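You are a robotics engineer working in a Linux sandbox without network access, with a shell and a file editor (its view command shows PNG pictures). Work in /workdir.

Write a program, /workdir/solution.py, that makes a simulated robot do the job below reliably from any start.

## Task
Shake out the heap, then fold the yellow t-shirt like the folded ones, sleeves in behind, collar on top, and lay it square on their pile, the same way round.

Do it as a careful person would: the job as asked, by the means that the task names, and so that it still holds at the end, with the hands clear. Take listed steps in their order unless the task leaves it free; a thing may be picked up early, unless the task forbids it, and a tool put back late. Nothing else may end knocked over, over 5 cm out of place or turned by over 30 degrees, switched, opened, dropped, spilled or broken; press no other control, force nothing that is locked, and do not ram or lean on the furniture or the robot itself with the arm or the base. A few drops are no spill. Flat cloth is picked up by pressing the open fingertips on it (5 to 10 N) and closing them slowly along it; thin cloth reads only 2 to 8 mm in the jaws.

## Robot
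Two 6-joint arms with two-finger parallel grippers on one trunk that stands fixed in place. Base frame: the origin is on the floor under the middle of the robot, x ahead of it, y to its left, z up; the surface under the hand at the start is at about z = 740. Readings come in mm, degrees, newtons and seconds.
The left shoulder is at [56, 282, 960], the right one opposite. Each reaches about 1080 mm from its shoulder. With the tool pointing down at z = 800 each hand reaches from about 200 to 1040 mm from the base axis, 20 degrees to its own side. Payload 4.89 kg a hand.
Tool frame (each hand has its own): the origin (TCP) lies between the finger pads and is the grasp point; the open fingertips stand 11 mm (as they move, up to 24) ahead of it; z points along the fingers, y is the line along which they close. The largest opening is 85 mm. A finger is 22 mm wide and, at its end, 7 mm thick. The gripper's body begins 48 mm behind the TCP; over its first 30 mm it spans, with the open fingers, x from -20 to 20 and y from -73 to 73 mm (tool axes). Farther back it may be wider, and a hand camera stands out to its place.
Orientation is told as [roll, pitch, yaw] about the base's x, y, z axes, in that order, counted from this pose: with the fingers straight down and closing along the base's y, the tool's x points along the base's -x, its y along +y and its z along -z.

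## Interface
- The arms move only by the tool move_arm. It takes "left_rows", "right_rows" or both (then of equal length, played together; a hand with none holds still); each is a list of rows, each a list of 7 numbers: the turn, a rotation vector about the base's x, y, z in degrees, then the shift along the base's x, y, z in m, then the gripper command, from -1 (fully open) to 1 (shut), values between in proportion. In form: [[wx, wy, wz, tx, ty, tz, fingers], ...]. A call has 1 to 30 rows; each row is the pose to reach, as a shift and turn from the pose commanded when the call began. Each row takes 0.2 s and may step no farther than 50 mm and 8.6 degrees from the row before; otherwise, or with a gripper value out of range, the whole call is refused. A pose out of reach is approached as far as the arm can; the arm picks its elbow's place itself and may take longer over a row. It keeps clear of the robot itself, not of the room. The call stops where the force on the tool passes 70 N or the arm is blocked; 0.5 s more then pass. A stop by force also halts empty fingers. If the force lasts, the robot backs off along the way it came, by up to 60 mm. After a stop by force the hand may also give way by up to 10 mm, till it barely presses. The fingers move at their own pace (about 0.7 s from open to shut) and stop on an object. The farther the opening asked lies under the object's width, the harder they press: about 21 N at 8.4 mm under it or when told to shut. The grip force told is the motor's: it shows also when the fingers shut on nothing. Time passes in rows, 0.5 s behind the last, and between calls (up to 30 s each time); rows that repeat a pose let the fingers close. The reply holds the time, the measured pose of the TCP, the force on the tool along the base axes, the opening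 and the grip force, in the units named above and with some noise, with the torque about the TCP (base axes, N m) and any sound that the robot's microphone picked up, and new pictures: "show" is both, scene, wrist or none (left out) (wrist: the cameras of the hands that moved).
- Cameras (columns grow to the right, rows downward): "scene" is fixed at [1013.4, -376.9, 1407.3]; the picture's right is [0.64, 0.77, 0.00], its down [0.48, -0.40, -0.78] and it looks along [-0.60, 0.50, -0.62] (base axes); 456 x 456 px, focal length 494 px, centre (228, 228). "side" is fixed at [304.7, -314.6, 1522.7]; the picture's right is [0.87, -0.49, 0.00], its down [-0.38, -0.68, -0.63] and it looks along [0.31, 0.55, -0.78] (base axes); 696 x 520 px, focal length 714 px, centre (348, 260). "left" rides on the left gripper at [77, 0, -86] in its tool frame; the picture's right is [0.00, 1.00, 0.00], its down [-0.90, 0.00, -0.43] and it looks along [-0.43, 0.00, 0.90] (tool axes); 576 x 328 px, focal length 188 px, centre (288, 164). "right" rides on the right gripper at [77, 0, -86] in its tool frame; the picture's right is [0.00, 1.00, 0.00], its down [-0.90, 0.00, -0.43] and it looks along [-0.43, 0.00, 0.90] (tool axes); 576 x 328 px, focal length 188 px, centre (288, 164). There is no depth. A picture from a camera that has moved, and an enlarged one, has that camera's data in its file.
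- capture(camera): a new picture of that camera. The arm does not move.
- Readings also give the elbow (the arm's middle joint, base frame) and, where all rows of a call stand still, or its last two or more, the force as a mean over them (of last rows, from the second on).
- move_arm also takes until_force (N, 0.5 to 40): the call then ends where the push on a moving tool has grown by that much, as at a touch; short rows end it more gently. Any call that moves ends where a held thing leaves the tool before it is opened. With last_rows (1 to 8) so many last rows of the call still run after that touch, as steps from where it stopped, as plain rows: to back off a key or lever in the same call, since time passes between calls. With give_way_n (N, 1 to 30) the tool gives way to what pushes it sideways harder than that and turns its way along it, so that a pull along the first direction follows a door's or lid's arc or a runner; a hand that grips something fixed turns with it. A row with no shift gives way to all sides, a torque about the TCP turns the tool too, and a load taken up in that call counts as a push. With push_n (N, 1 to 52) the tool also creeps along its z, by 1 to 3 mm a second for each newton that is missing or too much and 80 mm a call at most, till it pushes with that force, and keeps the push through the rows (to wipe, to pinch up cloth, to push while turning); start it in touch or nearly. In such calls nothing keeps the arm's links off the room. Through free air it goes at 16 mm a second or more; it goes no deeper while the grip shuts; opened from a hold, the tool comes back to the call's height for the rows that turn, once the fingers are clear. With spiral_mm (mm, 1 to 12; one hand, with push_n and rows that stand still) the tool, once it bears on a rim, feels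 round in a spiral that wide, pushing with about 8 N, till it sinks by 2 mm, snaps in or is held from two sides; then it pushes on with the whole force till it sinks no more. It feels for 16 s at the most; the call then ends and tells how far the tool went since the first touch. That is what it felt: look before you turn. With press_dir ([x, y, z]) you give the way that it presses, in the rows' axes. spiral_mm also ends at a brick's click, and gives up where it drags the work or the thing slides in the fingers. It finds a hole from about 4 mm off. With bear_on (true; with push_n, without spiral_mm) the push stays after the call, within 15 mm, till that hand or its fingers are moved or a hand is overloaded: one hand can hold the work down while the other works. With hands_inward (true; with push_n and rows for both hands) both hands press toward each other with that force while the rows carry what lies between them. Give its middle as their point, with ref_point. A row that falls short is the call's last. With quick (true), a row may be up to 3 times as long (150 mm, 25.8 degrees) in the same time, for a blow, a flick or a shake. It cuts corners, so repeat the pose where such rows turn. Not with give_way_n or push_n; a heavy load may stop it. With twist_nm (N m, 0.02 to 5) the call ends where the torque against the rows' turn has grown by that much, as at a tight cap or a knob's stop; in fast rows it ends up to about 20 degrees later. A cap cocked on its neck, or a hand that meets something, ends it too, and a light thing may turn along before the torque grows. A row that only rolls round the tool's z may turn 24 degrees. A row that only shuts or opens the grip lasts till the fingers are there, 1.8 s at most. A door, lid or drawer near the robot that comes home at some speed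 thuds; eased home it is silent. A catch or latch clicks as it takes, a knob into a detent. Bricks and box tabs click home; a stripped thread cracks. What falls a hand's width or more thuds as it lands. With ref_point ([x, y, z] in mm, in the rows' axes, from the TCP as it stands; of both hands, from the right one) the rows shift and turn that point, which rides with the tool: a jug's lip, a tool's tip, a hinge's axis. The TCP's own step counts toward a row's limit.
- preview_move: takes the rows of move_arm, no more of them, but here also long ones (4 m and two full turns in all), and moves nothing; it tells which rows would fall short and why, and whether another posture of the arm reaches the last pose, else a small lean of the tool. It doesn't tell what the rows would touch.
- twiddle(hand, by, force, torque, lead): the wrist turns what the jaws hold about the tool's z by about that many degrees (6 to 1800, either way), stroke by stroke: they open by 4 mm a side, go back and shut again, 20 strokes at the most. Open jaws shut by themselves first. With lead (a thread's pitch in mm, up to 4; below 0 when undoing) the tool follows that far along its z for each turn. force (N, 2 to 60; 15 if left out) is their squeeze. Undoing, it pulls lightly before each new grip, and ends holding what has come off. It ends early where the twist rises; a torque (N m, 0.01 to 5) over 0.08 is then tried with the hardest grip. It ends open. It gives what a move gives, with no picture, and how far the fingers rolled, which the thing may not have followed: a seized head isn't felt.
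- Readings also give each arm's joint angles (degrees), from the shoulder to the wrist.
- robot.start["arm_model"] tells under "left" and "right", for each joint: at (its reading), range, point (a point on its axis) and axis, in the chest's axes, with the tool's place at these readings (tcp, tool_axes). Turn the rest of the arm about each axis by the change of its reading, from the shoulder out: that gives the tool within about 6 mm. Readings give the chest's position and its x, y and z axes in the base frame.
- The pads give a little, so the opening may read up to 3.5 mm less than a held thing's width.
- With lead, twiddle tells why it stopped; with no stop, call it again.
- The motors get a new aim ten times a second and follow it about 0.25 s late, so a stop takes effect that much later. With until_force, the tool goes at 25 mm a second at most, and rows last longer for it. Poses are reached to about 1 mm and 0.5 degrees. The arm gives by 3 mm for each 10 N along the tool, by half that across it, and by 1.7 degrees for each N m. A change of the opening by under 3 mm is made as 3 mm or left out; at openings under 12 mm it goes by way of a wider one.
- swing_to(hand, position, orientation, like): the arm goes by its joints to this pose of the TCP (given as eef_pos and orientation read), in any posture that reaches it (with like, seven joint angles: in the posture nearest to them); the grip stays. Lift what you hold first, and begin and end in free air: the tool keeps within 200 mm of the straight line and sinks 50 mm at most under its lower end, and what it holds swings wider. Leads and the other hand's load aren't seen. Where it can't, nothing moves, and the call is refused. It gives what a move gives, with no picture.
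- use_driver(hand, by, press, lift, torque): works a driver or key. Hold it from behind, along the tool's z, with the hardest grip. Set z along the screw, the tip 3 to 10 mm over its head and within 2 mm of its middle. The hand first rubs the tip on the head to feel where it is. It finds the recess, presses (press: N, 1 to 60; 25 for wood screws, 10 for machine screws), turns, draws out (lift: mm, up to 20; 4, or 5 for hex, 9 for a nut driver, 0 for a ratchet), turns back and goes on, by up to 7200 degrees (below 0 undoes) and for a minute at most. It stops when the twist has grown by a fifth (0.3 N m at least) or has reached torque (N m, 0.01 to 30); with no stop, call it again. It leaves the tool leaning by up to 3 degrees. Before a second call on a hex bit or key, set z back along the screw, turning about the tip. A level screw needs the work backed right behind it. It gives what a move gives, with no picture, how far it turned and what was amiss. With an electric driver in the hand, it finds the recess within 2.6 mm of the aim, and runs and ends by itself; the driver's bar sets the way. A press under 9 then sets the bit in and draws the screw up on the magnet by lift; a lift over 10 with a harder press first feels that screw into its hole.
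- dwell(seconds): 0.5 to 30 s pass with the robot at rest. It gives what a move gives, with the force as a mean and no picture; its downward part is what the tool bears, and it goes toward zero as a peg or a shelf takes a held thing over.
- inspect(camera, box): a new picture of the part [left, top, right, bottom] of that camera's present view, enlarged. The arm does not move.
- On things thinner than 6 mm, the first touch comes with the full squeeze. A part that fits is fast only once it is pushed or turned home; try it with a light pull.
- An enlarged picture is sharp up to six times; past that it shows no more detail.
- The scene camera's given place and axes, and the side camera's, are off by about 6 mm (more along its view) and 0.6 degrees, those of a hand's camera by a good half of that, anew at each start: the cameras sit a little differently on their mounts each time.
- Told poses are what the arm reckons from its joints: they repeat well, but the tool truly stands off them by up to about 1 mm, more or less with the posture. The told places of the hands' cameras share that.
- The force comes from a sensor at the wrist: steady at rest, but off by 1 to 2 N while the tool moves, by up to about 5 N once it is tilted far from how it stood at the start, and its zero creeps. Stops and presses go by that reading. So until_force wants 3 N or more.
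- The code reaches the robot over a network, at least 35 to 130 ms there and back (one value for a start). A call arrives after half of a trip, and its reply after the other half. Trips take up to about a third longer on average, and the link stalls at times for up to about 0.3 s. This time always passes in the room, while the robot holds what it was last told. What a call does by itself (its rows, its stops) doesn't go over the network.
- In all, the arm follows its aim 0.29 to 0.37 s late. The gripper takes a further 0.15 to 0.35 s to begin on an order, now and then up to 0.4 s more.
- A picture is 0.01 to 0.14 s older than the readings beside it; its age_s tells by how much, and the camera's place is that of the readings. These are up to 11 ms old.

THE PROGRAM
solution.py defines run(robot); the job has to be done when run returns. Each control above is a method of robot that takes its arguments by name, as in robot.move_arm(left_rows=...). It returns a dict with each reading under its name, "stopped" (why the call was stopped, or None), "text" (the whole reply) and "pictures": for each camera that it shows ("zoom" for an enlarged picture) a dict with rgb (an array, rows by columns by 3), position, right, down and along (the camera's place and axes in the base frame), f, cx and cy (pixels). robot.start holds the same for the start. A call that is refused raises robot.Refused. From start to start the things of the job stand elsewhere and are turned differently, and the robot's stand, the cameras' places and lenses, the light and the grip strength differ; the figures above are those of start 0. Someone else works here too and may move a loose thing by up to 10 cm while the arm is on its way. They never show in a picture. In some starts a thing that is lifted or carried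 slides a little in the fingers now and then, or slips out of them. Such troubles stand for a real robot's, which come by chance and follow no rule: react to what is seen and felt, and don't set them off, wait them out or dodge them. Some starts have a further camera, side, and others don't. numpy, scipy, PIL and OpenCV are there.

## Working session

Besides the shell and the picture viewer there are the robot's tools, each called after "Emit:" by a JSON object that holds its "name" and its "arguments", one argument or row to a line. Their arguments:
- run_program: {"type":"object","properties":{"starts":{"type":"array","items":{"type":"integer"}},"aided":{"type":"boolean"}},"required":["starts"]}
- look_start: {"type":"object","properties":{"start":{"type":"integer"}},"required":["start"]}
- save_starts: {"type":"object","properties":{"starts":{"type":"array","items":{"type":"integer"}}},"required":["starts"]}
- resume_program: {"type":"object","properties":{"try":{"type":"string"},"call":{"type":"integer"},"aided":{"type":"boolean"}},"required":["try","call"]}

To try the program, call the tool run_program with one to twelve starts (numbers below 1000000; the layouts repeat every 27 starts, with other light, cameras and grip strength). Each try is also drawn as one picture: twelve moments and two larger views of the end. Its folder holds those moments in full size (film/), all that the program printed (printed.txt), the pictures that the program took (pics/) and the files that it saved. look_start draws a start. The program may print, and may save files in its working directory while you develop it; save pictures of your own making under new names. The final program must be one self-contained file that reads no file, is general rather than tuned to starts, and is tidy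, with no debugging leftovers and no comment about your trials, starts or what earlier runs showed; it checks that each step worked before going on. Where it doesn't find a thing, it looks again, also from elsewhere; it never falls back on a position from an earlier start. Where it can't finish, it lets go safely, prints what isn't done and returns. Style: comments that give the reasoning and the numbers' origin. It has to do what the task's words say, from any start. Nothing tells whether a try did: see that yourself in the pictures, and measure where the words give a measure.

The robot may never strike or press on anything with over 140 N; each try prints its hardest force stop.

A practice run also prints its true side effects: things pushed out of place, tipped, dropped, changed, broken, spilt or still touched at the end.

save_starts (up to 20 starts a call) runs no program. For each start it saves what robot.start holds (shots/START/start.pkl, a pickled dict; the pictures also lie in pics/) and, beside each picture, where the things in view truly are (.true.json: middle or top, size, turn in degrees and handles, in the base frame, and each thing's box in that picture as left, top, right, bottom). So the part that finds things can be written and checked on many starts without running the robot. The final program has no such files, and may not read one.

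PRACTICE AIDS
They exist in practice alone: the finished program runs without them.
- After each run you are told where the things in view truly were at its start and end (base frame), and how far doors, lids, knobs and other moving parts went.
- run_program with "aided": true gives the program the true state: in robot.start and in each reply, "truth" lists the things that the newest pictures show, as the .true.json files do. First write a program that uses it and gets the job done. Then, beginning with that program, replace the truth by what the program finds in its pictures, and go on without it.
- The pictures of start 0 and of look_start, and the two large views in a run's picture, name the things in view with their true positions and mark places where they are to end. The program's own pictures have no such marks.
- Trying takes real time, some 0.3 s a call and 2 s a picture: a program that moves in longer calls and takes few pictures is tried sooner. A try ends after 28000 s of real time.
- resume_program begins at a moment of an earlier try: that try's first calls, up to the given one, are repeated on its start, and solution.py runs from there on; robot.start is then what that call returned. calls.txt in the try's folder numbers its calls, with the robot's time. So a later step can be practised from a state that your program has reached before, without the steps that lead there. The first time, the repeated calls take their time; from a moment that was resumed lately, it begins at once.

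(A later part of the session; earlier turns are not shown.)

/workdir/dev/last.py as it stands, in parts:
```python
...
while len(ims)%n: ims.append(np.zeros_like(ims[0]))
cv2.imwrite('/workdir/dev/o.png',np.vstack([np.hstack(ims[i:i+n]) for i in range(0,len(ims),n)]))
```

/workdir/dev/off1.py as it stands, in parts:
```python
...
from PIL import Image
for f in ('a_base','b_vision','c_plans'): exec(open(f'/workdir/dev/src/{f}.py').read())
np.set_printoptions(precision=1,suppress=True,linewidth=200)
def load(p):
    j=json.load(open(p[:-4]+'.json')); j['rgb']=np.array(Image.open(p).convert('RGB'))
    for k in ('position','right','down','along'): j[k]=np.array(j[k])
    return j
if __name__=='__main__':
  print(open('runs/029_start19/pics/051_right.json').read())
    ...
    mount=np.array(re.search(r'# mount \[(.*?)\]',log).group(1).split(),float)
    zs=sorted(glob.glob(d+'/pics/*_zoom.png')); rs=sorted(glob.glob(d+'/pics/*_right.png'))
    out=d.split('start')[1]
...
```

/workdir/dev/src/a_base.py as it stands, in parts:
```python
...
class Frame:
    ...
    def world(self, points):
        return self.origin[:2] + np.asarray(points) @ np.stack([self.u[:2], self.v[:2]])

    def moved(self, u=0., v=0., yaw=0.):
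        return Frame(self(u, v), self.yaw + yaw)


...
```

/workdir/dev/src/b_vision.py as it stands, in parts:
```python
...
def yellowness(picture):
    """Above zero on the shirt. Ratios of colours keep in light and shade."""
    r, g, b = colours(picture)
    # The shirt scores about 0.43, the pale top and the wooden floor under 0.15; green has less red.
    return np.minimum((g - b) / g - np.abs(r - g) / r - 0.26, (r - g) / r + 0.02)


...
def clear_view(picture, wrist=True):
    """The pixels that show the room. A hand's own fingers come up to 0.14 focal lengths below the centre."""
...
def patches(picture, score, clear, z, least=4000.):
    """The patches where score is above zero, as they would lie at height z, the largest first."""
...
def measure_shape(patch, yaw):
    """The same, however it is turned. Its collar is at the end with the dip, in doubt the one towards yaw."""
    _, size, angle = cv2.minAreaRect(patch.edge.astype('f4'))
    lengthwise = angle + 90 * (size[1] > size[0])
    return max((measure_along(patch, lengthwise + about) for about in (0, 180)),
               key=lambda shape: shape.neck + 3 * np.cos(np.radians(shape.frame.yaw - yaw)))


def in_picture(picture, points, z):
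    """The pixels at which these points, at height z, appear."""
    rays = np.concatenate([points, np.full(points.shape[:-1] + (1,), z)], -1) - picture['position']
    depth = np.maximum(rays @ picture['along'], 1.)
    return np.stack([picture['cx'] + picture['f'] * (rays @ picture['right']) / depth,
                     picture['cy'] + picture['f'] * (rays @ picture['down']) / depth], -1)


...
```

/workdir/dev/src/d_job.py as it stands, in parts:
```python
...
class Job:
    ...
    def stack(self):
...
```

Emit:
{"name": "run_program", "arguments": {
  "starts": [2700,2701,2702,2703,2704,2705,2706,2707,2708,2709,2710,2711]
}}

```text
start 2700: the program ran to its end; ended at 202 s after 95 calls; force stops 0; side effects: none; picture: runs/043_start2700/film.png
truly, at the start (base frame, mm): yellow t-shirt middle [579.0, -50.0, 742.0], its own corners (two of the hem, then the upper outer ends) [[529.0, -331.0, 742.0], [297.0, -92.0, 742.0], [486.0, 211.0, 743.0], [837.0, -151.0, 743.0]], the middle of its top edge [725.0, 91.0, 742.0], 100% lying open; folded green t-shirt middle [763.0, -405.0, 771.0], turned -34.0 degrees; folded blue t-shirt middle [772.0, -395.0, 750.0], turned -37.0 degrees
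truly, at the end (base frame, mm): yellow t-shirt middle [754.0, -410.0, 796.0], its own corners (two of the hem, then the upper outer ends) [[770.0, -344.0, 786.0], [820.0, -373.0, 783.0], [757.0, -339.0, 797.0], [810.0, -403.0, 797.0]], the middle of its top edge [833.0, -305.0, 777.0], 30% lying open; folded green t-shirt middle [764.0, -402.0, 771.0], turned -37.0 degrees; folded blue t-shirt middle [772.0, -392.0, 750.0], turned -37.0 degrees
Measured: the shirt lies within 9 mm of the edges of the pile, 17 mm of its size and 2 degrees of its direction, and sticks out by 2 mm
Done: the shirt lies folded on the pile.

start 2701: the program ran to its end; ended at 209 s after 97 calls; force stops 0; side effects: none; picture: runs/043_start2701/film.png
truly, at the start (base frame, mm): yellow t-shirt middle [613.0, 6.0, 742.0], its own corners (two of the hem, then the upper outer ends) [[553.0, -274.0, 742.0], [329.0, -27.0, 742.0], [528.0, 269.0, 743.0], [866.0, -105.0, 742.0]], the middle of its top edge [763.0, 142.0, 742.0], 100% lying open; folded green t-shirt middle [789.0, -350.0, 771.0], turned -32.0 degrees; folded blue t-shirt middle [798.0, -340.0, 750.0], turned -35.0 degrees
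truly, at the end (base frame, mm): yellow t-shirt middle [779.0, -357.0, 797.0], its own corners (two of the hem, then the upper outer ends) [[774.0, -281.0, 792.0], [849.0, -318.0, 787.0], [758.0, -289.0, 804.0], [845.0, -343.0, 794.0]], the middle of its top edge [856.0, -249.0, 777.0], 29% lying open; folded green t-shirt middle [789.0, -348.0, 771.0], turned -35.0 degrees; folded blue t-shirt middle [796.0, -337.0, 750.0], turned -35.0 degrees
Measured: the shirt lies within 10 mm of the edges of the pile, 15 mm of its size and 2 degrees of its direction, and sticks out by 2 mm
Done: the shirt lies folded on the pile.

start 2702: the program ran to its end; ended at 220 s after 97 calls; force stops 0; side effects: none; picture: runs/043_start2702/film.png
truly, at the start (base frame, mm): yellow t-shirt middle [574.0, -29.0, 742.0], its own corners (two of the hem, then the upper outer ends) [[562.0, -314.0, 742.0], [300.0, -109.0, 742.0], [446.0, 217.0, 743.0], [843.0, -94.0, 743.0]], the middle of its top edge [699.0, 131.0, 742.0], 100% lying open; folded green t-shirt middle [793.0, -417.0, 771.0], turned -30.0 degrees; folded blue t-shirt middle [801.0, -407.0, 750.0], turned -33.0 degrees
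truly, at the end (base frame, mm): yellow t-shirt middle [793.0, -415.0, 797.0], its own corners (two of the hem, then the upper outer ends) [[793.0, -344.0, 783.0], [856.0, -388.0, 786.0], [790.0, -337.0, 808.0], [844.0, -384.0, 788.0]], the middle of its top edge [862.0, -312.0, 768.0], 29% lying open; folded green t-shirt middle [792.0, -410.0, 771.0], turned -33.0 degrees; folded blue t-shirt middle [800.0, -399.0, 750.0], turned -33.0 degrees
Measured: the shirt lies within 9 mm of the edges of the pile, 11 mm of its size and 0 degrees of its direction, and sticks out by 2 mm
Done: the shirt lies folded on the pile.

start 2703: the program ran to its end; ended at 204 s after 95 calls; force stops 0; side effects: none; picture: runs/043_start2703/film.png
truly, at the start (base frame, mm): yellow t-shirt middle [643.0, 23.0, 742.0], its own corners (two of the hem, then the upper outer ends) [[591.0, -257.0, 742.0], [361.0, -16.0, 742.0], [552.0, 285.0, 743.0], [900.0, -80.0, 743.0]], the middle of its top edge [790.0, 163.0, 742.0], 100% lying open; folded green t-shirt middle [796.0, -370.0, 771.0], turned -42.0 degrees; folded blue t-shirt middle [809.0, -365.0, 750.0], turned -44.0 degrees
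truly, at the end (base frame, mm): yellow t-shirt middle [787.0, -373.0, 794.0], its own corners (two of the hem, then the upper outer ends) [[794.0, -273.0, 788.0], [855.0, -345.0, 792.0], [808.0, -301.0, 796.0], [851.0, -361.0, 792.0]], the middle of its top edge [872.0, -284.0, 772.0], 29% lying open; folded green t-shirt middle [791.0, -372.0, 771.0], turned -44.0 degrees; folded blue t-shirt middle [803.0, -366.0, 750.0], turned -44.0 degrees
Measured: the shirt lies within 6 mm of the edges of the pile, 11 mm of its size and 1 degrees of its direction, and sticks out by 2 mm
Done: the shirt lies folded on the pile.

start 2704: the program ran to its end; ended at 216 s after 95 calls; force stops 0; side effects: none; picture: runs/043_start2704/film.png
truly, at the start (base frame, mm): yellow t-shirt middle [645.0, -82.0, 742.0], its own corners (two of the hem, then the upper outer ends) [[601.0, -364.0, 742.0], [364.0, -130.0, 742.0], [545.0, 177.0, 743.0], [905.0, -177.0, 742.0]], the middle of its top edge [787.0, 63.0, 742.0], 100% lying open; folded green t-shirt middle [807.0, -447.0, 771.0], turned -44.0 degrees; folded blue t-shirt middle [820.0, -445.0, 750.0], turned -46.0 degrees
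truly, at the end (base frame, mm): yellow t-shirt middle [795.0, -454.0, 795.0], its own corners (two of the hem, then the upper outer ends) [[822.0, -385.0, 784.0], [864.0, -436.0, 786.0], [808.0, -372.0, 793.0], [863.0, -445.0, 789.0]], the middle of its top edge [884.0, -357.0, 776.0], 29% lying open; folded green t-shirt middle [803.0, -444.0, 771.0], turned -45.0 degrees; folded blue t-shirt middle [814.0, -441.0, 750.0], turned -45.0 degrees
Measured: the shirt lies within 11 mm of the edges of the pile, 18 mm of its size and 4 degrees of its direction, and sticks out by 1 mm
Done: the shirt lies folded on the pile.

start 2705: the program ran to its end; ended at 214 s after 95 calls; force stops 0; side effects: none; picture: runs/043_start2705/film.png
truly, at the start (base frame, mm): yellow t-shirt middle [631.0, 20.0, 742.0], its own corners (two of the hem, then the upper outer ends) [[607.0, -264.0, 742.0], [354.0, -48.0, 742.0], [513.0, 271.0, 743.0], [897.0, -57.0, 743.0]], the middle of its top edge [762.0, 174.0, 742.0], 100% lying open; folded green t-shirt middle [876.0, -352.0, 771.0], turned -45.0 degrees; folded blue t-shirt middle [890.0, -350.0, 750.0], turned -47.0 degrees
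truly, at the end (base frame, mm): yellow t-shirt middle [865.0, -360.0, 797.0], its own corners (two of the hem, then the upper outer ends) [[896.0, -278.0, 791.0], [936.0, -334.0, 794.0], [887.0, -285.0, 803.0], [926.0, -370.0, 805.0]], the middle of its top edge [956.0, -273.0, 779.0], 28% lying open; folded green t-shirt middle [870.0, -353.0, 771.0], turned -47.0 degrees; folded blue t-shirt middle [883.0, -351.0, 750.0], turned -47.0 degrees
Measured: the shirt lies within 8 mm of the edges of the pile, 8 mm of its size and 1 degrees of its direction, and sticks out by 2 mm
Done: the shirt lies folded on the pile.

start 2706: the program ran to its end; ended at 215 s after 99 calls; force stops 0; side effects: none; picture: runs/043_start2706/film.png
truly, at the start (base frame, mm): yellow t-shirt middle [656.0, -30.0, 742.0], its own corners (two of the hem, then the upper outer ends) [[606.0, -311.0, 742.0], [374.0, -73.0, 742.0], [562.0, 230.0, 743.0], [914.0, -131.0, 743.0]], the middle of its top edge [801.0, 111.0, 742.0], 100% lying open; folded green t-shirt middle [893.0, -380.0, 771.0], turned -38.0 degrees; folded blue t-shirt middle [904.0, -371.0, 750.0], turned -40.0 degrees
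truly, at the end (base frame, mm): yellow t-shirt middle [881.0, -384.0, 797.0], its own corners (two of the hem, then the upper outer ends) [[907.0, -314.0, 786.0], [962.0, -352.0, 786.0], [866.0, -322.0, 805.0], [935.0, -383.0, 797.0]], the middle of its top edge [960.0, -285.0, 781.0], 28% lying open; folded green t-shirt middle [889.0, -377.0, 771.0], turned -39.0 degrees; folded blue t-shirt middle [898.0, -368.0, 750.0], turned -40.0 degrees
Measured: the shirt lies within 9 mm of the edges of the pile, 11 mm of its size and 1 degrees of its direction, and sticks out by 3 mm
Done: the shirt lies folded on the pile.

start 2707: the program ran to its end; ended at 180 s after 87 calls; force stops 0; side effects: none; picture: runs/043_start2707/film.png
truly, at the start (base frame, mm): yellow t-shirt middle [627.0, -6.0, 742.0], its own corners (two of the hem, then the upper outer ends) [[588.0, -289.0, 742.0], [347.0, -59.0, 742.0], [524.0, 251.0, 743.0], [889.0, -98.0, 743.0]], the middle of its top edge [767.0, 140.0, 742.0], 100% lying open; folded green t-shirt middle [777.0, -338.0, 771.0], turned -44.0 degrees; folded blue t-shirt middle [791.0, -336.0, 750.0], turned -47.0 degrees
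truly, at the end (base frame, mm): yellow t-shirt middle [776.0, -341.0, 795.0], its own corners (two of the hem, then the upper outer ends) [[797.0, -245.0, 786.0], [846.0, -313.0, 786.0], [795.0, -276.0, 798.0], [844.0, -330.0, 793.0]], the middle of its top edge [863.0, -258.0, 780.0], 29% lying open; folded green t-shirt middle [777.0, -338.0, 771.0], turned -44.0 degrees; folded blue t-shirt middle [791.0, -336.0, 750.0], turned -47.0 degrees
Measured: the shirt lies within 13 mm of the edges of the pile, 12 mm of its size and 2 degrees of its direction, and sticks out by 2 mm
Done: the shirt lies folded on the pile.

start 2708: the program ran to its end; ended at 208 s after 95 calls; force stops 0; side effects: none; picture: runs/043_start2708/film.png
truly, at the start (base frame, mm): yellow t-shirt middle [653.0, -30.0, 742.0], its own corners (two of the hem, then the upper outer ends) [[606.0, -312.0, 742.0], [371.0, -75.0, 742.0], [556.0, 229.0, 743.0], [912.0, -129.0, 743.0]], the middle of its top edge [797.0, 112.0, 742.0], 100% lying open
truly, at the end (base frame, mm): yellow t-shirt middle [888.0, -399.0, 796.0], its own corners (two of the hem, then the upper outer ends) [[915.0, -306.0, 785.0], [968.0, -391.0, 787.0], [915.0, -326.0, 800.0], [955.0, -401.0, 794.0]], the middle of its top edge [986.0, -318.0, 777.0], 29% lying open; folded green t-shirt middle [893.0, -390.0, 771.0], turned -50.0 degrees; folded blue t-shirt middle [906.0, -392.0, 750.0], turned -51.0 degrees
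Measured: the shirt lies within 8 mm of the edges of the pile, 15 mm of its size and 1 degrees of its direction, and sticks out by 2 mm
Done: the shirt lies folded on the pile.

start 2709: the program ran to its end; ended at 211 s after 95 calls; force stops 0; side effects: none; picture: runs/043_start2709/film.png
truly, at the start (base frame, mm): yellow t-shirt middle [622.0, -125.0, 742.0], its own corners (two of the hem, then the upper outer ends) [[556.0, -403.0, 742.0], [338.0, -152.0, 742.0], [543.0, 140.0, 743.0], [873.0, -241.0, 742.0]], the middle of its top edge [775.0, 8.0, 742.0], 100% lying open; folded green t-shirt middle [850.0, -467.0, 771.0], turned -51.0 degrees; folded blue t-shirt middle [867.0, -471.0, 750.0], turned -54.0 degrees
truly, at the end (base frame, mm): yellow t-shirt middle [840.0, -478.0, 797.0], its own corners (two of the hem, then the upper outer ends) [[884.0, -391.0, 791.0], [919.0, -464.0, 787.0], [856.0, -402.0, 806.0], [894.0, -488.0, 797.0]], the middle of its top edge [940.0, -401.0, 780.0], 28% lying open; folded green t-shirt middle [845.0, -469.0, 771.0], turned -53.0 degrees; folded blue t-shirt middle [860.0, -472.0, 750.0], turned -53.0 degrees
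Measured: the shirt lies within 7 mm of the edges of the pile, 10 mm of its size and 0 degrees of its direction, and sticks out by 4 mm
Done: the shirt lies folded on the pile.

start 2710: the program ran to its end; ended at 215 s after 96 calls; force stops 0; side effects: none; picture: runs/043_start2710/film.png
truly, at the start (base frame, mm): yellow t-shirt middle [611.0, 7.0, 742.0], its own corners (two of the hem, then the upper outer ends) [[583.0, -277.0, 742.0], [333.0, -57.0, 742.0], [497.0, 260.0, 743.0], [876.0, -73.0, 743.0]], the middle of its top edge [745.0, 160.0, 742.0], 100% lying open; folded green t-shirt middle [831.0, -405.0, 771.0], turned -33.0 degrees; folded blue t-shirt middle [840.0, -395.0, 750.0], turned -35.0 degrees
truly, at the end (base frame, mm): yellow t-shirt middle [835.0, -402.0, 795.0], its own corners (two of the hem, then the upper outer ends) [[804.0, -305.0, 791.0], [942.0, -398.0, 785.0], [896.0, -340.0, 783.0], [883.0, -372.0, 786.0]], the middle of its top edge [874.0, -282.0, 769.0], 33% lying open; folded green t-shirt middle [830.0, -400.0, 771.0], turned -35.0 degrees; folded blue t-shirt middle [837.0, -390.0, 750.0], turned -35.0 degrees
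Stopped: not neat: the shirt lies within 19 mm of the edges of the pile, 37 mm of its size and 1 degrees of its direction, and sticks out by 4 mm
Not done: laying it neatly on the pile

start 2711: the program ran to its end; ended at 193 s after 87 calls; force stops 0; side effects: none; picture: runs/043_start2711/film.png
truly, at the start (base frame, mm): yellow t-shirt middle [615.0, -19.0, 742.0], its own corners (two of the hem, then the upper outer ends) [[574.0, -301.0, 742.0], [334.0, -70.0, 742.0], [512.0, 239.0, 743.0], [876.0, -111.0, 743.0]], the middle of its top edge [755.0, 127.0, 742.0], 100% lying open; folded green t-shirt middle [797.0, -353.0, 771.0], turned -42.0 degrees; folded blue t-shirt middle [810.0, -348.0, 750.0], turned -45.0 degrees
truly, at the end (base frame, mm): yellow t-shirt middle [785.0, -358.0, 796.0], its own corners (two of the hem, then the upper outer ends) [[791.0, -279.0, 791.0], [858.0, -359.0, 785.0], [802.0, -300.0, 792.0], [852.0, -345.0, 785.0]], the middle of its top edge [878.0, -265.0, 770.0], 30% lying open; folded green t-shirt middle [797.0, -353.0, 771.0], turned -42.0 degrees; folded blue t-shirt middle [810.0, -348.0, 750.0], turned -45.0 degrees
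Measured: the shirt lies within 7 mm of the edges of the pile, 13 mm of its size and 0 degrees of its direction, and sticks out by 6 mm
Done: the shirt lies folded on the pile.
```

```bash
cd /workdir; ls runs/043_start2710/pics runs/043_start2710/film | tr '\n' ' '; grep -n capture runs/043_start2710/calls.txt | cut -c1-100 | tr '\n' ';'
```

```text
runs/043_start2710/film: 00_0s.png 01_16s.png 02_33s.png 03_53s.png 04_64s.png 05_86s.png 06_101s.png 07_123s.png 08_139s.png 09_165s.png 10_187s.png 11_215s.png  runs/043_start2710/pics: 000_left.json 000_left.png 000_right.json 000_right.png 000_scene.json 000_scene.png 000_side.json 000_side.png 002_right.json 002_right.png 004_right.json 004_right.png 007_right.json 007_right.png 013_right.json 013_right.png 015_right.json 015_right.png 018_right.json 018_right.png 020_right.json 020_right.png 023_right.json 023_right.png 034_right.json 034_right.png 037_right.json 037_right.png 039_right.json 039_right.png 049_right.json 049_right.png 051_right.json 051_right.png 054_right.json 054_right.png 062_right.json 062_right.png 064_right.json 064_right.png 067_right.json 067_right.png 075_right.json 075_right.png 077_right.json 077_right.png 079_right.json 079_right.png 084_right.json 084_right.png 091_right.json 091_right.png 093_right.json 093_right.png 101_right.json 101_right.png 104_right.json 104_right.png 111_right.json 111_right.png 116_right.json 116_right.png 123_right.json 123_right.png 2:2 2.5 s capture;4:4 5.0 s capture;6:6 7.7 s capture;10:10 16.5 s capture;12:12 20.2 s capture;14:14 25.9 s capture;16:16 29.7 s capture;18:18 33.5 s capture;26:26 56.4 s capture;28:28 58.2 s capture;30:30 62.8 s capture;37:37 79.6 s capture;39:39 81.5 s capture;41:41 85.7 s capture;47:47 101.4 s capture;49:49 103.1 s capture;51:51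 106.9 s capture;57:57 123.3 s capture;59:59 126.7 s capture;61:61 129.6 s capture;65:65 136.4 s capture;70:70 150.5 s capture;72:72 153.9 s capture;78:78 171.5 s capture;80:80 174.9 s capture;86:86 186.8 s capture;90:90 199.2 s capture;96:96 214.9 s capture;
```

View /workdir/runs/043_start2710/film.png

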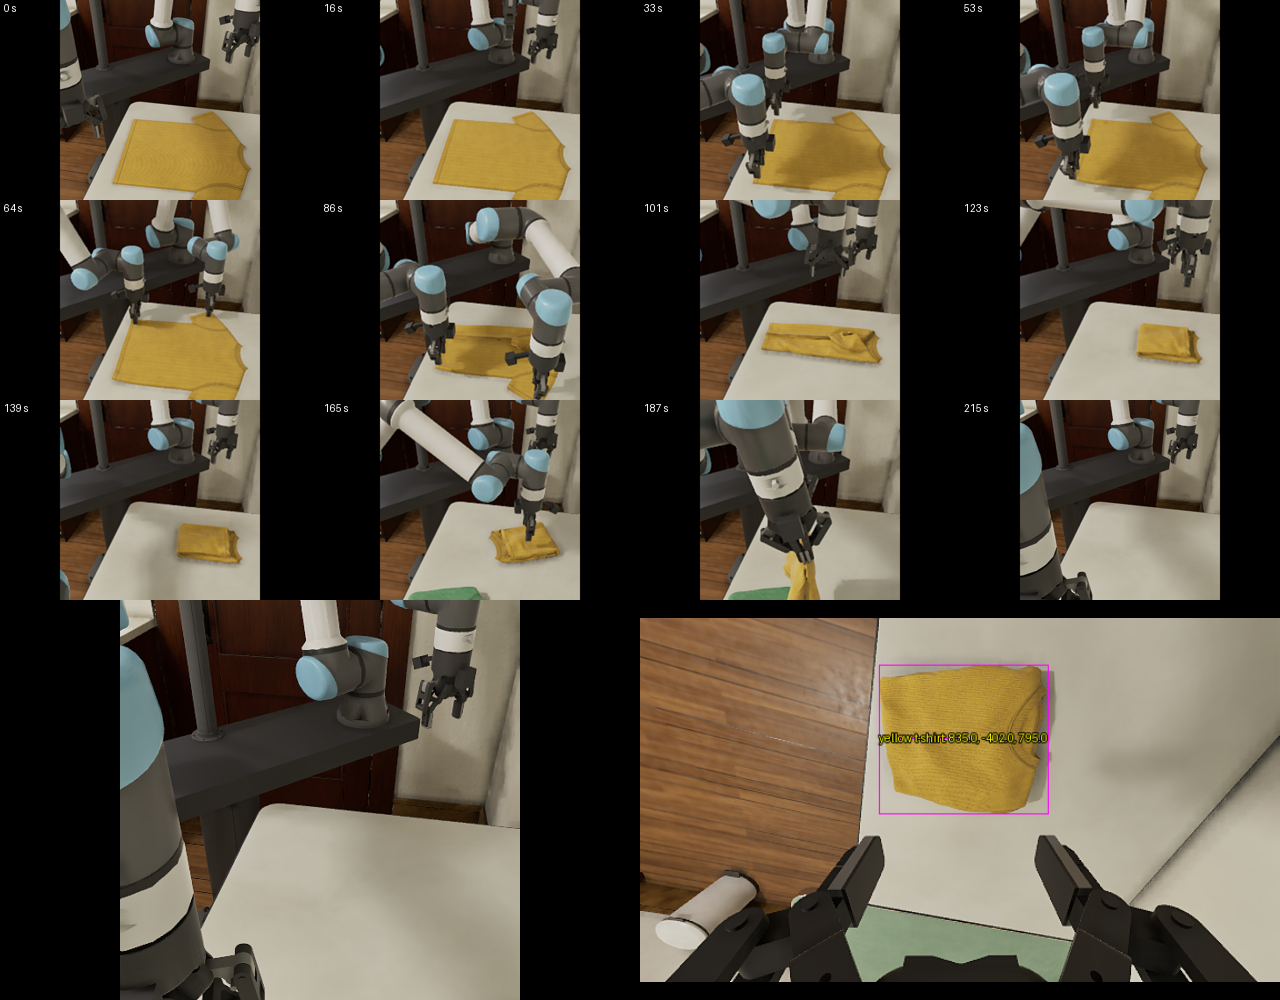

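```bash
cd /workdir; cat > dev/tv.py <<'E'
# tv.py size which cols runs... : top views from the final runs' own pictures. which: comma list of strip,b1,b2,laid,home
import sys,glob,json,re
sys.path.insert(0,'/workdir/dev')
from off1 import *
def top(pic,frame,z,size,half=150,box=True):
    g=np.linspace(-half,half,size); P=frame.world(np.stack(np.meshgrid(g,-g),-1))
    im=cv2.remap(pic['rgb'][:,:,::-1],in_picture(pic,P,z).astype('f4')-0.5,None,cv2.INTER_CUBIC)
    k=size/2/half
    if box:
      for m,c in ((0,(255,0,0)),(25,(0,0,255))):
        cv2.rectangle(im,(int(k*(half-94.5-m)),int(k*(half-114.5-m))),(int(k*(half+94.5+m)),int(k*(half+114.5+m))),c,1)
    return im
def stages(d):
    fs=sorted(glob.glob(d+'/pics/*_right.png')); out={}; seq=[]
    for f in fs[1:]:
        pic=load(f); 
        if not 1080<pic['position'][2]<1230 or abs(pic['along'][2])<0.85: continue
        ps=[p for p in patches(pic,yellowness(pic),clear_view(pic),750) if p.whole and 25e3<p.area<1e5]
        if ps: seq.append((f,pic,ps[0]))
    strips=[s for s in seq if s[2].area>62e3 and s[1]['position'][2]<1140 and np.max(cv2.minAreaRect(s[2].edge.astype('f4'))[1])>380]
    rest=[s for s in seq if not strips or s[0]>strips[-1][0]]
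    low=[s for s in rest if s[1]['position'][2]<1135 and s[2].middle[1]>-150]
    high=[s for s in rest if low and s[0]>low[-1][0]]
    if strips: out['strip']=(strips[-1][1],746)
    if low: out['b1']=(low[0][1],750); out['b2']=(low[-1][1],750)
    if high: out['laid']=(high[0][1],791); out['home']=(high[-1][1],791)
    return out
if __name__=='__main__':
    size=int(sys.argv[1]); which=sys.argv[2].split(','); n=int(sys.argv[3]); ims=[]
    for d in sys.argv[4:]:
        st=stages(d)
        for w in which:
            if w not in st: ims.append(np.zeros((size,size,3),'u1')); continue
            pic,z=st[w]; pa=patches(pic,yellowness(pic),clear_view(pic),z)[0]
            s=measure_shape(pa,-130 if w=='b2' else 50)
            fr=s.frame.moved(v=s.length/2)
            im=top(pic,fr,z,size,250 if w=='strip' else 150,w!='strip')
            cv2.putText(im,f"{d.split('start')[-1]} {w} {s.length:.0f} {s.widths[0]:.0f}/{s.widths[1]:.0f}",(3,12),0,0.42,(0,0,0),1); ims.append(im)
    while len(ims)%n: ims.append(np.zeros_like(ims[0]))
    cv2.imwrite('/workdir/dev/o.png',np.vstack([np.hstack(ims[i:i+n]) for i in range(0,len(ims),n)]))
E
python3 dev/tv.py 250 b2,home 6 runs/043_start*
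```

```text
(no output)
```

View /workdir/dev/o.png

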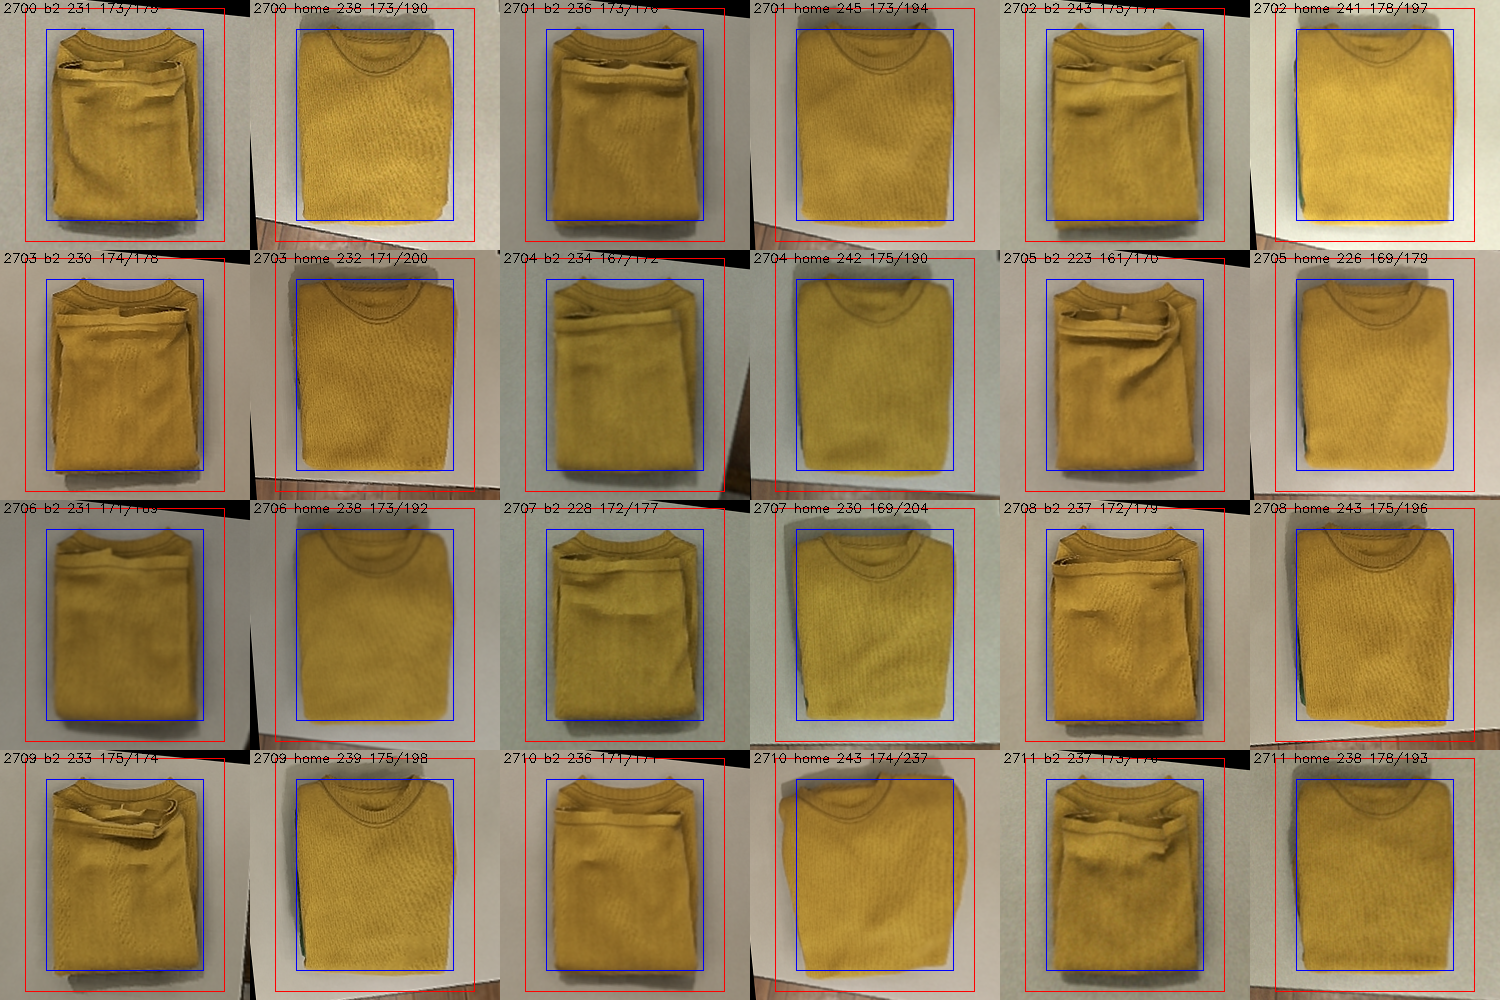

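```bash
cd /workdir; ls -la dev | head -60; for f in dev/src/t{3,4,5,6,7,8,9}.py; do echo "== $f"; grep -nE "^def |VARS|\"\"\"|^#" $f | cut -c1-220 | head -14; done
```

```text
total 17960
drwxr-xr-x 6 agent agent    4096 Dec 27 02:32 .
drwxr-xr-x 8 agent agent    4096 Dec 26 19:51 ..
-rw-r--r-- 1 agent agent 2226008 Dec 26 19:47 a.png
-rw-r--r-- 1 agent agent  597526 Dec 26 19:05 b.png
-rwxr-xr-x 1 agent agent     178 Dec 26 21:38 b.sh
-rw-r--r-- 1 agent agent    1196 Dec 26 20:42 chk.py
-rw-r--r-- 1 agent agent    1022 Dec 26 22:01 chk2.py
-rw-r--r-- 1 agent agent    1185 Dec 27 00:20 chk3.py
-rw-r--r-- 1 agent agent     933 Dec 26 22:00 col.py
-rw-r--r-- 1 agent agent     849 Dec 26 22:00 col2.py
-rw-r--r-- 1 agent agent     742 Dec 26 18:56 e1.py
-rw-r--r-- 1 agent agent    1414 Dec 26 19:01 e2.py
-rw-r--r-- 1 agent agent    1332 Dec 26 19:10 e3.py
-rw-r--r-- 1 agent agent    1580 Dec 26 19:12 e4.py
-rw-r--r-- 1 agent agent     865 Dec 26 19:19 e5.py
-rw-r--r-- 1 agent agent    1850 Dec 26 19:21 e6.py
-rw-r--r-- 1 agent agent     967 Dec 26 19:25 e7.py
-rwxr-xr-x 1 agent agent     348 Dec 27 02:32 final.sh
-rw-r--r-- 1 agent agent    1079 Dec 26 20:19 km.py
-rw-r--r-- 1 agent agent     530 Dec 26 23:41 last.py
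-rw-r--r-- 1 agent agent     653 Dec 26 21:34 lay.py
-rw-r--r-- 1 agent agent    6046 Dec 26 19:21 lib0.py
-rw-r--r-- 1 agent agent     572 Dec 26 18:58 m.py
-rw-r--r-- 1 agent agent 2210559 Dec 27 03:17 o.png
-rw-r--r-- 1 agent agent    1328 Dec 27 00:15 off1.py
-rw-r--r-- 1 agent agent    1050 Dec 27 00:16 off2.py
-rw-r--r-- 1 agent agent     648 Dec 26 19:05 og.py
-rw-r--r-- 1 agent agent     897 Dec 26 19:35 reach.py
-rw-r--r-- 1 agent agent    1079 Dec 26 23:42 rel.py
-rw-r--r-- 1 agent agent    1031 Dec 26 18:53 sheet.py
-rw-r--r-- 1 agent agent 2850461 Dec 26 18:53 sheet0.png
-rw-r--r-- 1 agent agent 2913302 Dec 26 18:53 sheet1.png
-rw-r--r-- 1 agent agent 2880755 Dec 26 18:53 sheet2.png
-rw-r--r-- 1 agent agent 2033716 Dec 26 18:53 sheet23.png
-rw-r--r-- 1 agent agent 2490748 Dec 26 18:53 sheet3.png
-rwxr-xr-x 1 agent agent     246 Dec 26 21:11 sm.sh
drwxr-xr-x 2 agent agent    4096 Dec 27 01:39 src
drwxr-xr-x 2 agent agent    4096 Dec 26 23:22 src_bak1
drwxr-xr-x 2 agent agent    4096 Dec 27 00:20 src_bak2
drwxr-xr-x 2 agent agent    4096 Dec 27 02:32 src_bak3
-rw-r--r-- 1 agent agent     816 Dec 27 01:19 st.py
-rwxr-xr-x 1 agent agent     207 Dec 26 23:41 sum.sh
-rw-r--r-- 1 agent agent    2332 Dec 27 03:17 tv.py
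-rw-r--r-- 1 agent agent     931 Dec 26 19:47 tv2.py
-rw-r--r-- 1 agent agent     915 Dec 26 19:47 tv3.py
-rw-r--r-- 1 agent agent    1703 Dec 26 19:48 tv4.py
-rw-r--r-- 1 agent agent    1866 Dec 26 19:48 tv5.py
-rw-r--r-- 1 agent agent     500 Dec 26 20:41 tv6.py
-rw-r--r-- 1 agent agent    1170 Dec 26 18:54 vis.py
== dev/src/t3.py
2:def start_no():
4:VARS=[dict(m='B1',short=10,depth=42,hem=82,push=8,tilt=0),
13:def pinch2(self,grips,gap,push):
21:def run(robot):
25:def run_(robot):
28:    V=VARS[(n//27-1)%len(VARS)] if n is not None else VARS[int(abs(robot.start['pictures']['scene']['position'][0])*10)%len(VARS)]
== dev/src/t4.py
2:def start_no():
4:VARS=[dict(m='E2',short=10,hem=82,over=48,th=35,apart=58),
16:def pinch2(self,grips,gap,push):
24:def grip(hand,frame,u,v,z,th=0.,lean=35.,gap=0.):
28:def run(robot):
32:def run_(robot):
34:    n=start_no(); V=VARS[(n//27-1)%len(VARS)]; M=V['m']
== dev/src/t5.py
2:VARS=[dict(hem=76),{},dict(hem=84),dict(depth=40),dict(depth=20),dict(arc=0),dict(arc=130),dict(land=105),dict(tip=30),dict(tip=75),dict(hem=84,depth=40),dict(hem=76,depth=40)]
3:def pinch2(self,grips,gap,push):
11:def run(robot):
15:def hold(f,v,z,tip=0.,gap=0.): return Pose(f(0,v,z),turn(f.u,tip)@down(f.yaw-90),gap)
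16:def run_(robot):
18:    n=start_no(); V={**B,**VARS[(n//27-1)%len(VARS)]}
19:    log('# V',VARS[(n//27-1)%len(VARS)]); FOLD_AT_HEM=V['hem']; HEM_SHORT=V['short']
== dev/src/t6.py
2:VARS=[{},dict(hem=70),dict(hem=78),dict(apart=45),dict(apart=66),dict(depth=42),dict(arc=40),dict(arc=170),dict(tip=0),dict(tip=50),dict(land=100),dict(short=28)]
4:def _pinch(self,grips,gap=40.):
10:def run(robot):
14:def run_(robot):
16:    n=start_no(); V={**B,**VARS[(n//27-1)%len(VARS)]}
17:    log('# V',VARS[(n//27-1)%len(VARS)]); FOLD_AT_HEM=V['hem']; HEM_SHORT=V['short']
== dev/src/t7.py
1:def main(robot):
== dev/src/t8.py
2:VARS=[dict(B,**v) for v in [dict(rise=.7),dict(),dict(rise=1.1),dict(rise=1.2),dict(rise=.7,su=205,sv=345),dict(su=205,sv=345),dict(rise=1.1,su=205,sv=345),
4:def side_fold(shirt,side,table):
12:def main(robot):
== dev/src/t9.py
1:def main(robot):
```

```bash
cd /workdir; ls runs | sed 's/_start/ /' | awk '{a[$1]=a[$1]" "$2} END{for(k in a) print k":"a[k]}' | sort | cut -c1-110; cat runs/043_start2710/calls.txt | sed -n 76,92p | cut -c1-160
```

```text
002: 1
004: 0
005: 7
006: 7 9
007: 7
008: 7
009: 7
010: 7
011: 7
012: 7
014: 0 1031 13 16 18 21 23 24 25 3 400003 8
015: 18 25 3 7
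016: 18 25 3 7
017: 3
018: 111 138 165 192 219 30 57 84
019: 111 138 165 192 219 30 57 84
020: 111 138 165 192 219 246 273 30 300 57 84
021: 111 138 165 192 219 246 273 30 300 327 57 84
022: 111 138 165 192 219 246 273 30 300 327 57 84
023: 0 12 14 15 18 2 20 24 25 4 6 9
024: 104 18 25 35 41 42 56 6 70 78 90 93
025: 18
026: 18
027: 107 134 161 188 215 242 26 269 296 323 53 80
028: 107 134 161 26 53 80
029: 10 18 19 21 23 25 41 42 56 7 70 78
030: 107 134 161 26 53 80
031: 107 134 161 188 215 242 26 269 296 323 53 80
032: 107 134 161 188 215 242 26 269 296 53 80
033: 114 154 185 194 234 263 286 299 48 69 8 93
034: 107 134 161 188 215 26 53 80
035: 0 1 12 14 15 18 22 25 3 5 6 8
036: 22
037: 13 2 20 22 34 37 38 4 43 49 52 9
038: 13
039: 13
040: 0 108 135 27 54 81
041: 103 130 157 22 49 76
042: 11 13 17 23 33 4 46 48 49 51 53 7
043: 2700 2701 2702 2703 2704 2705 2706 2707 2708 2709 2710 2711
76 165.2 s move_arm
77 171.3 s move_arm
78 171.5 s capture
79 174.8 s move_arm
80 174.9 s capture
81 176.0 s move_arm
82 177.8 s move_arm
83 180.7 s move_arm
84 183.7 s move_arm
85 186.6 s move_arm
86 186.8 s capture
87 191.3 s move_arm
88 194.2 s move_arm
89 199.0 s move_arm
90 199.2 s capture
91 200.9 s move_arm
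92 203.3 s move_arm
```

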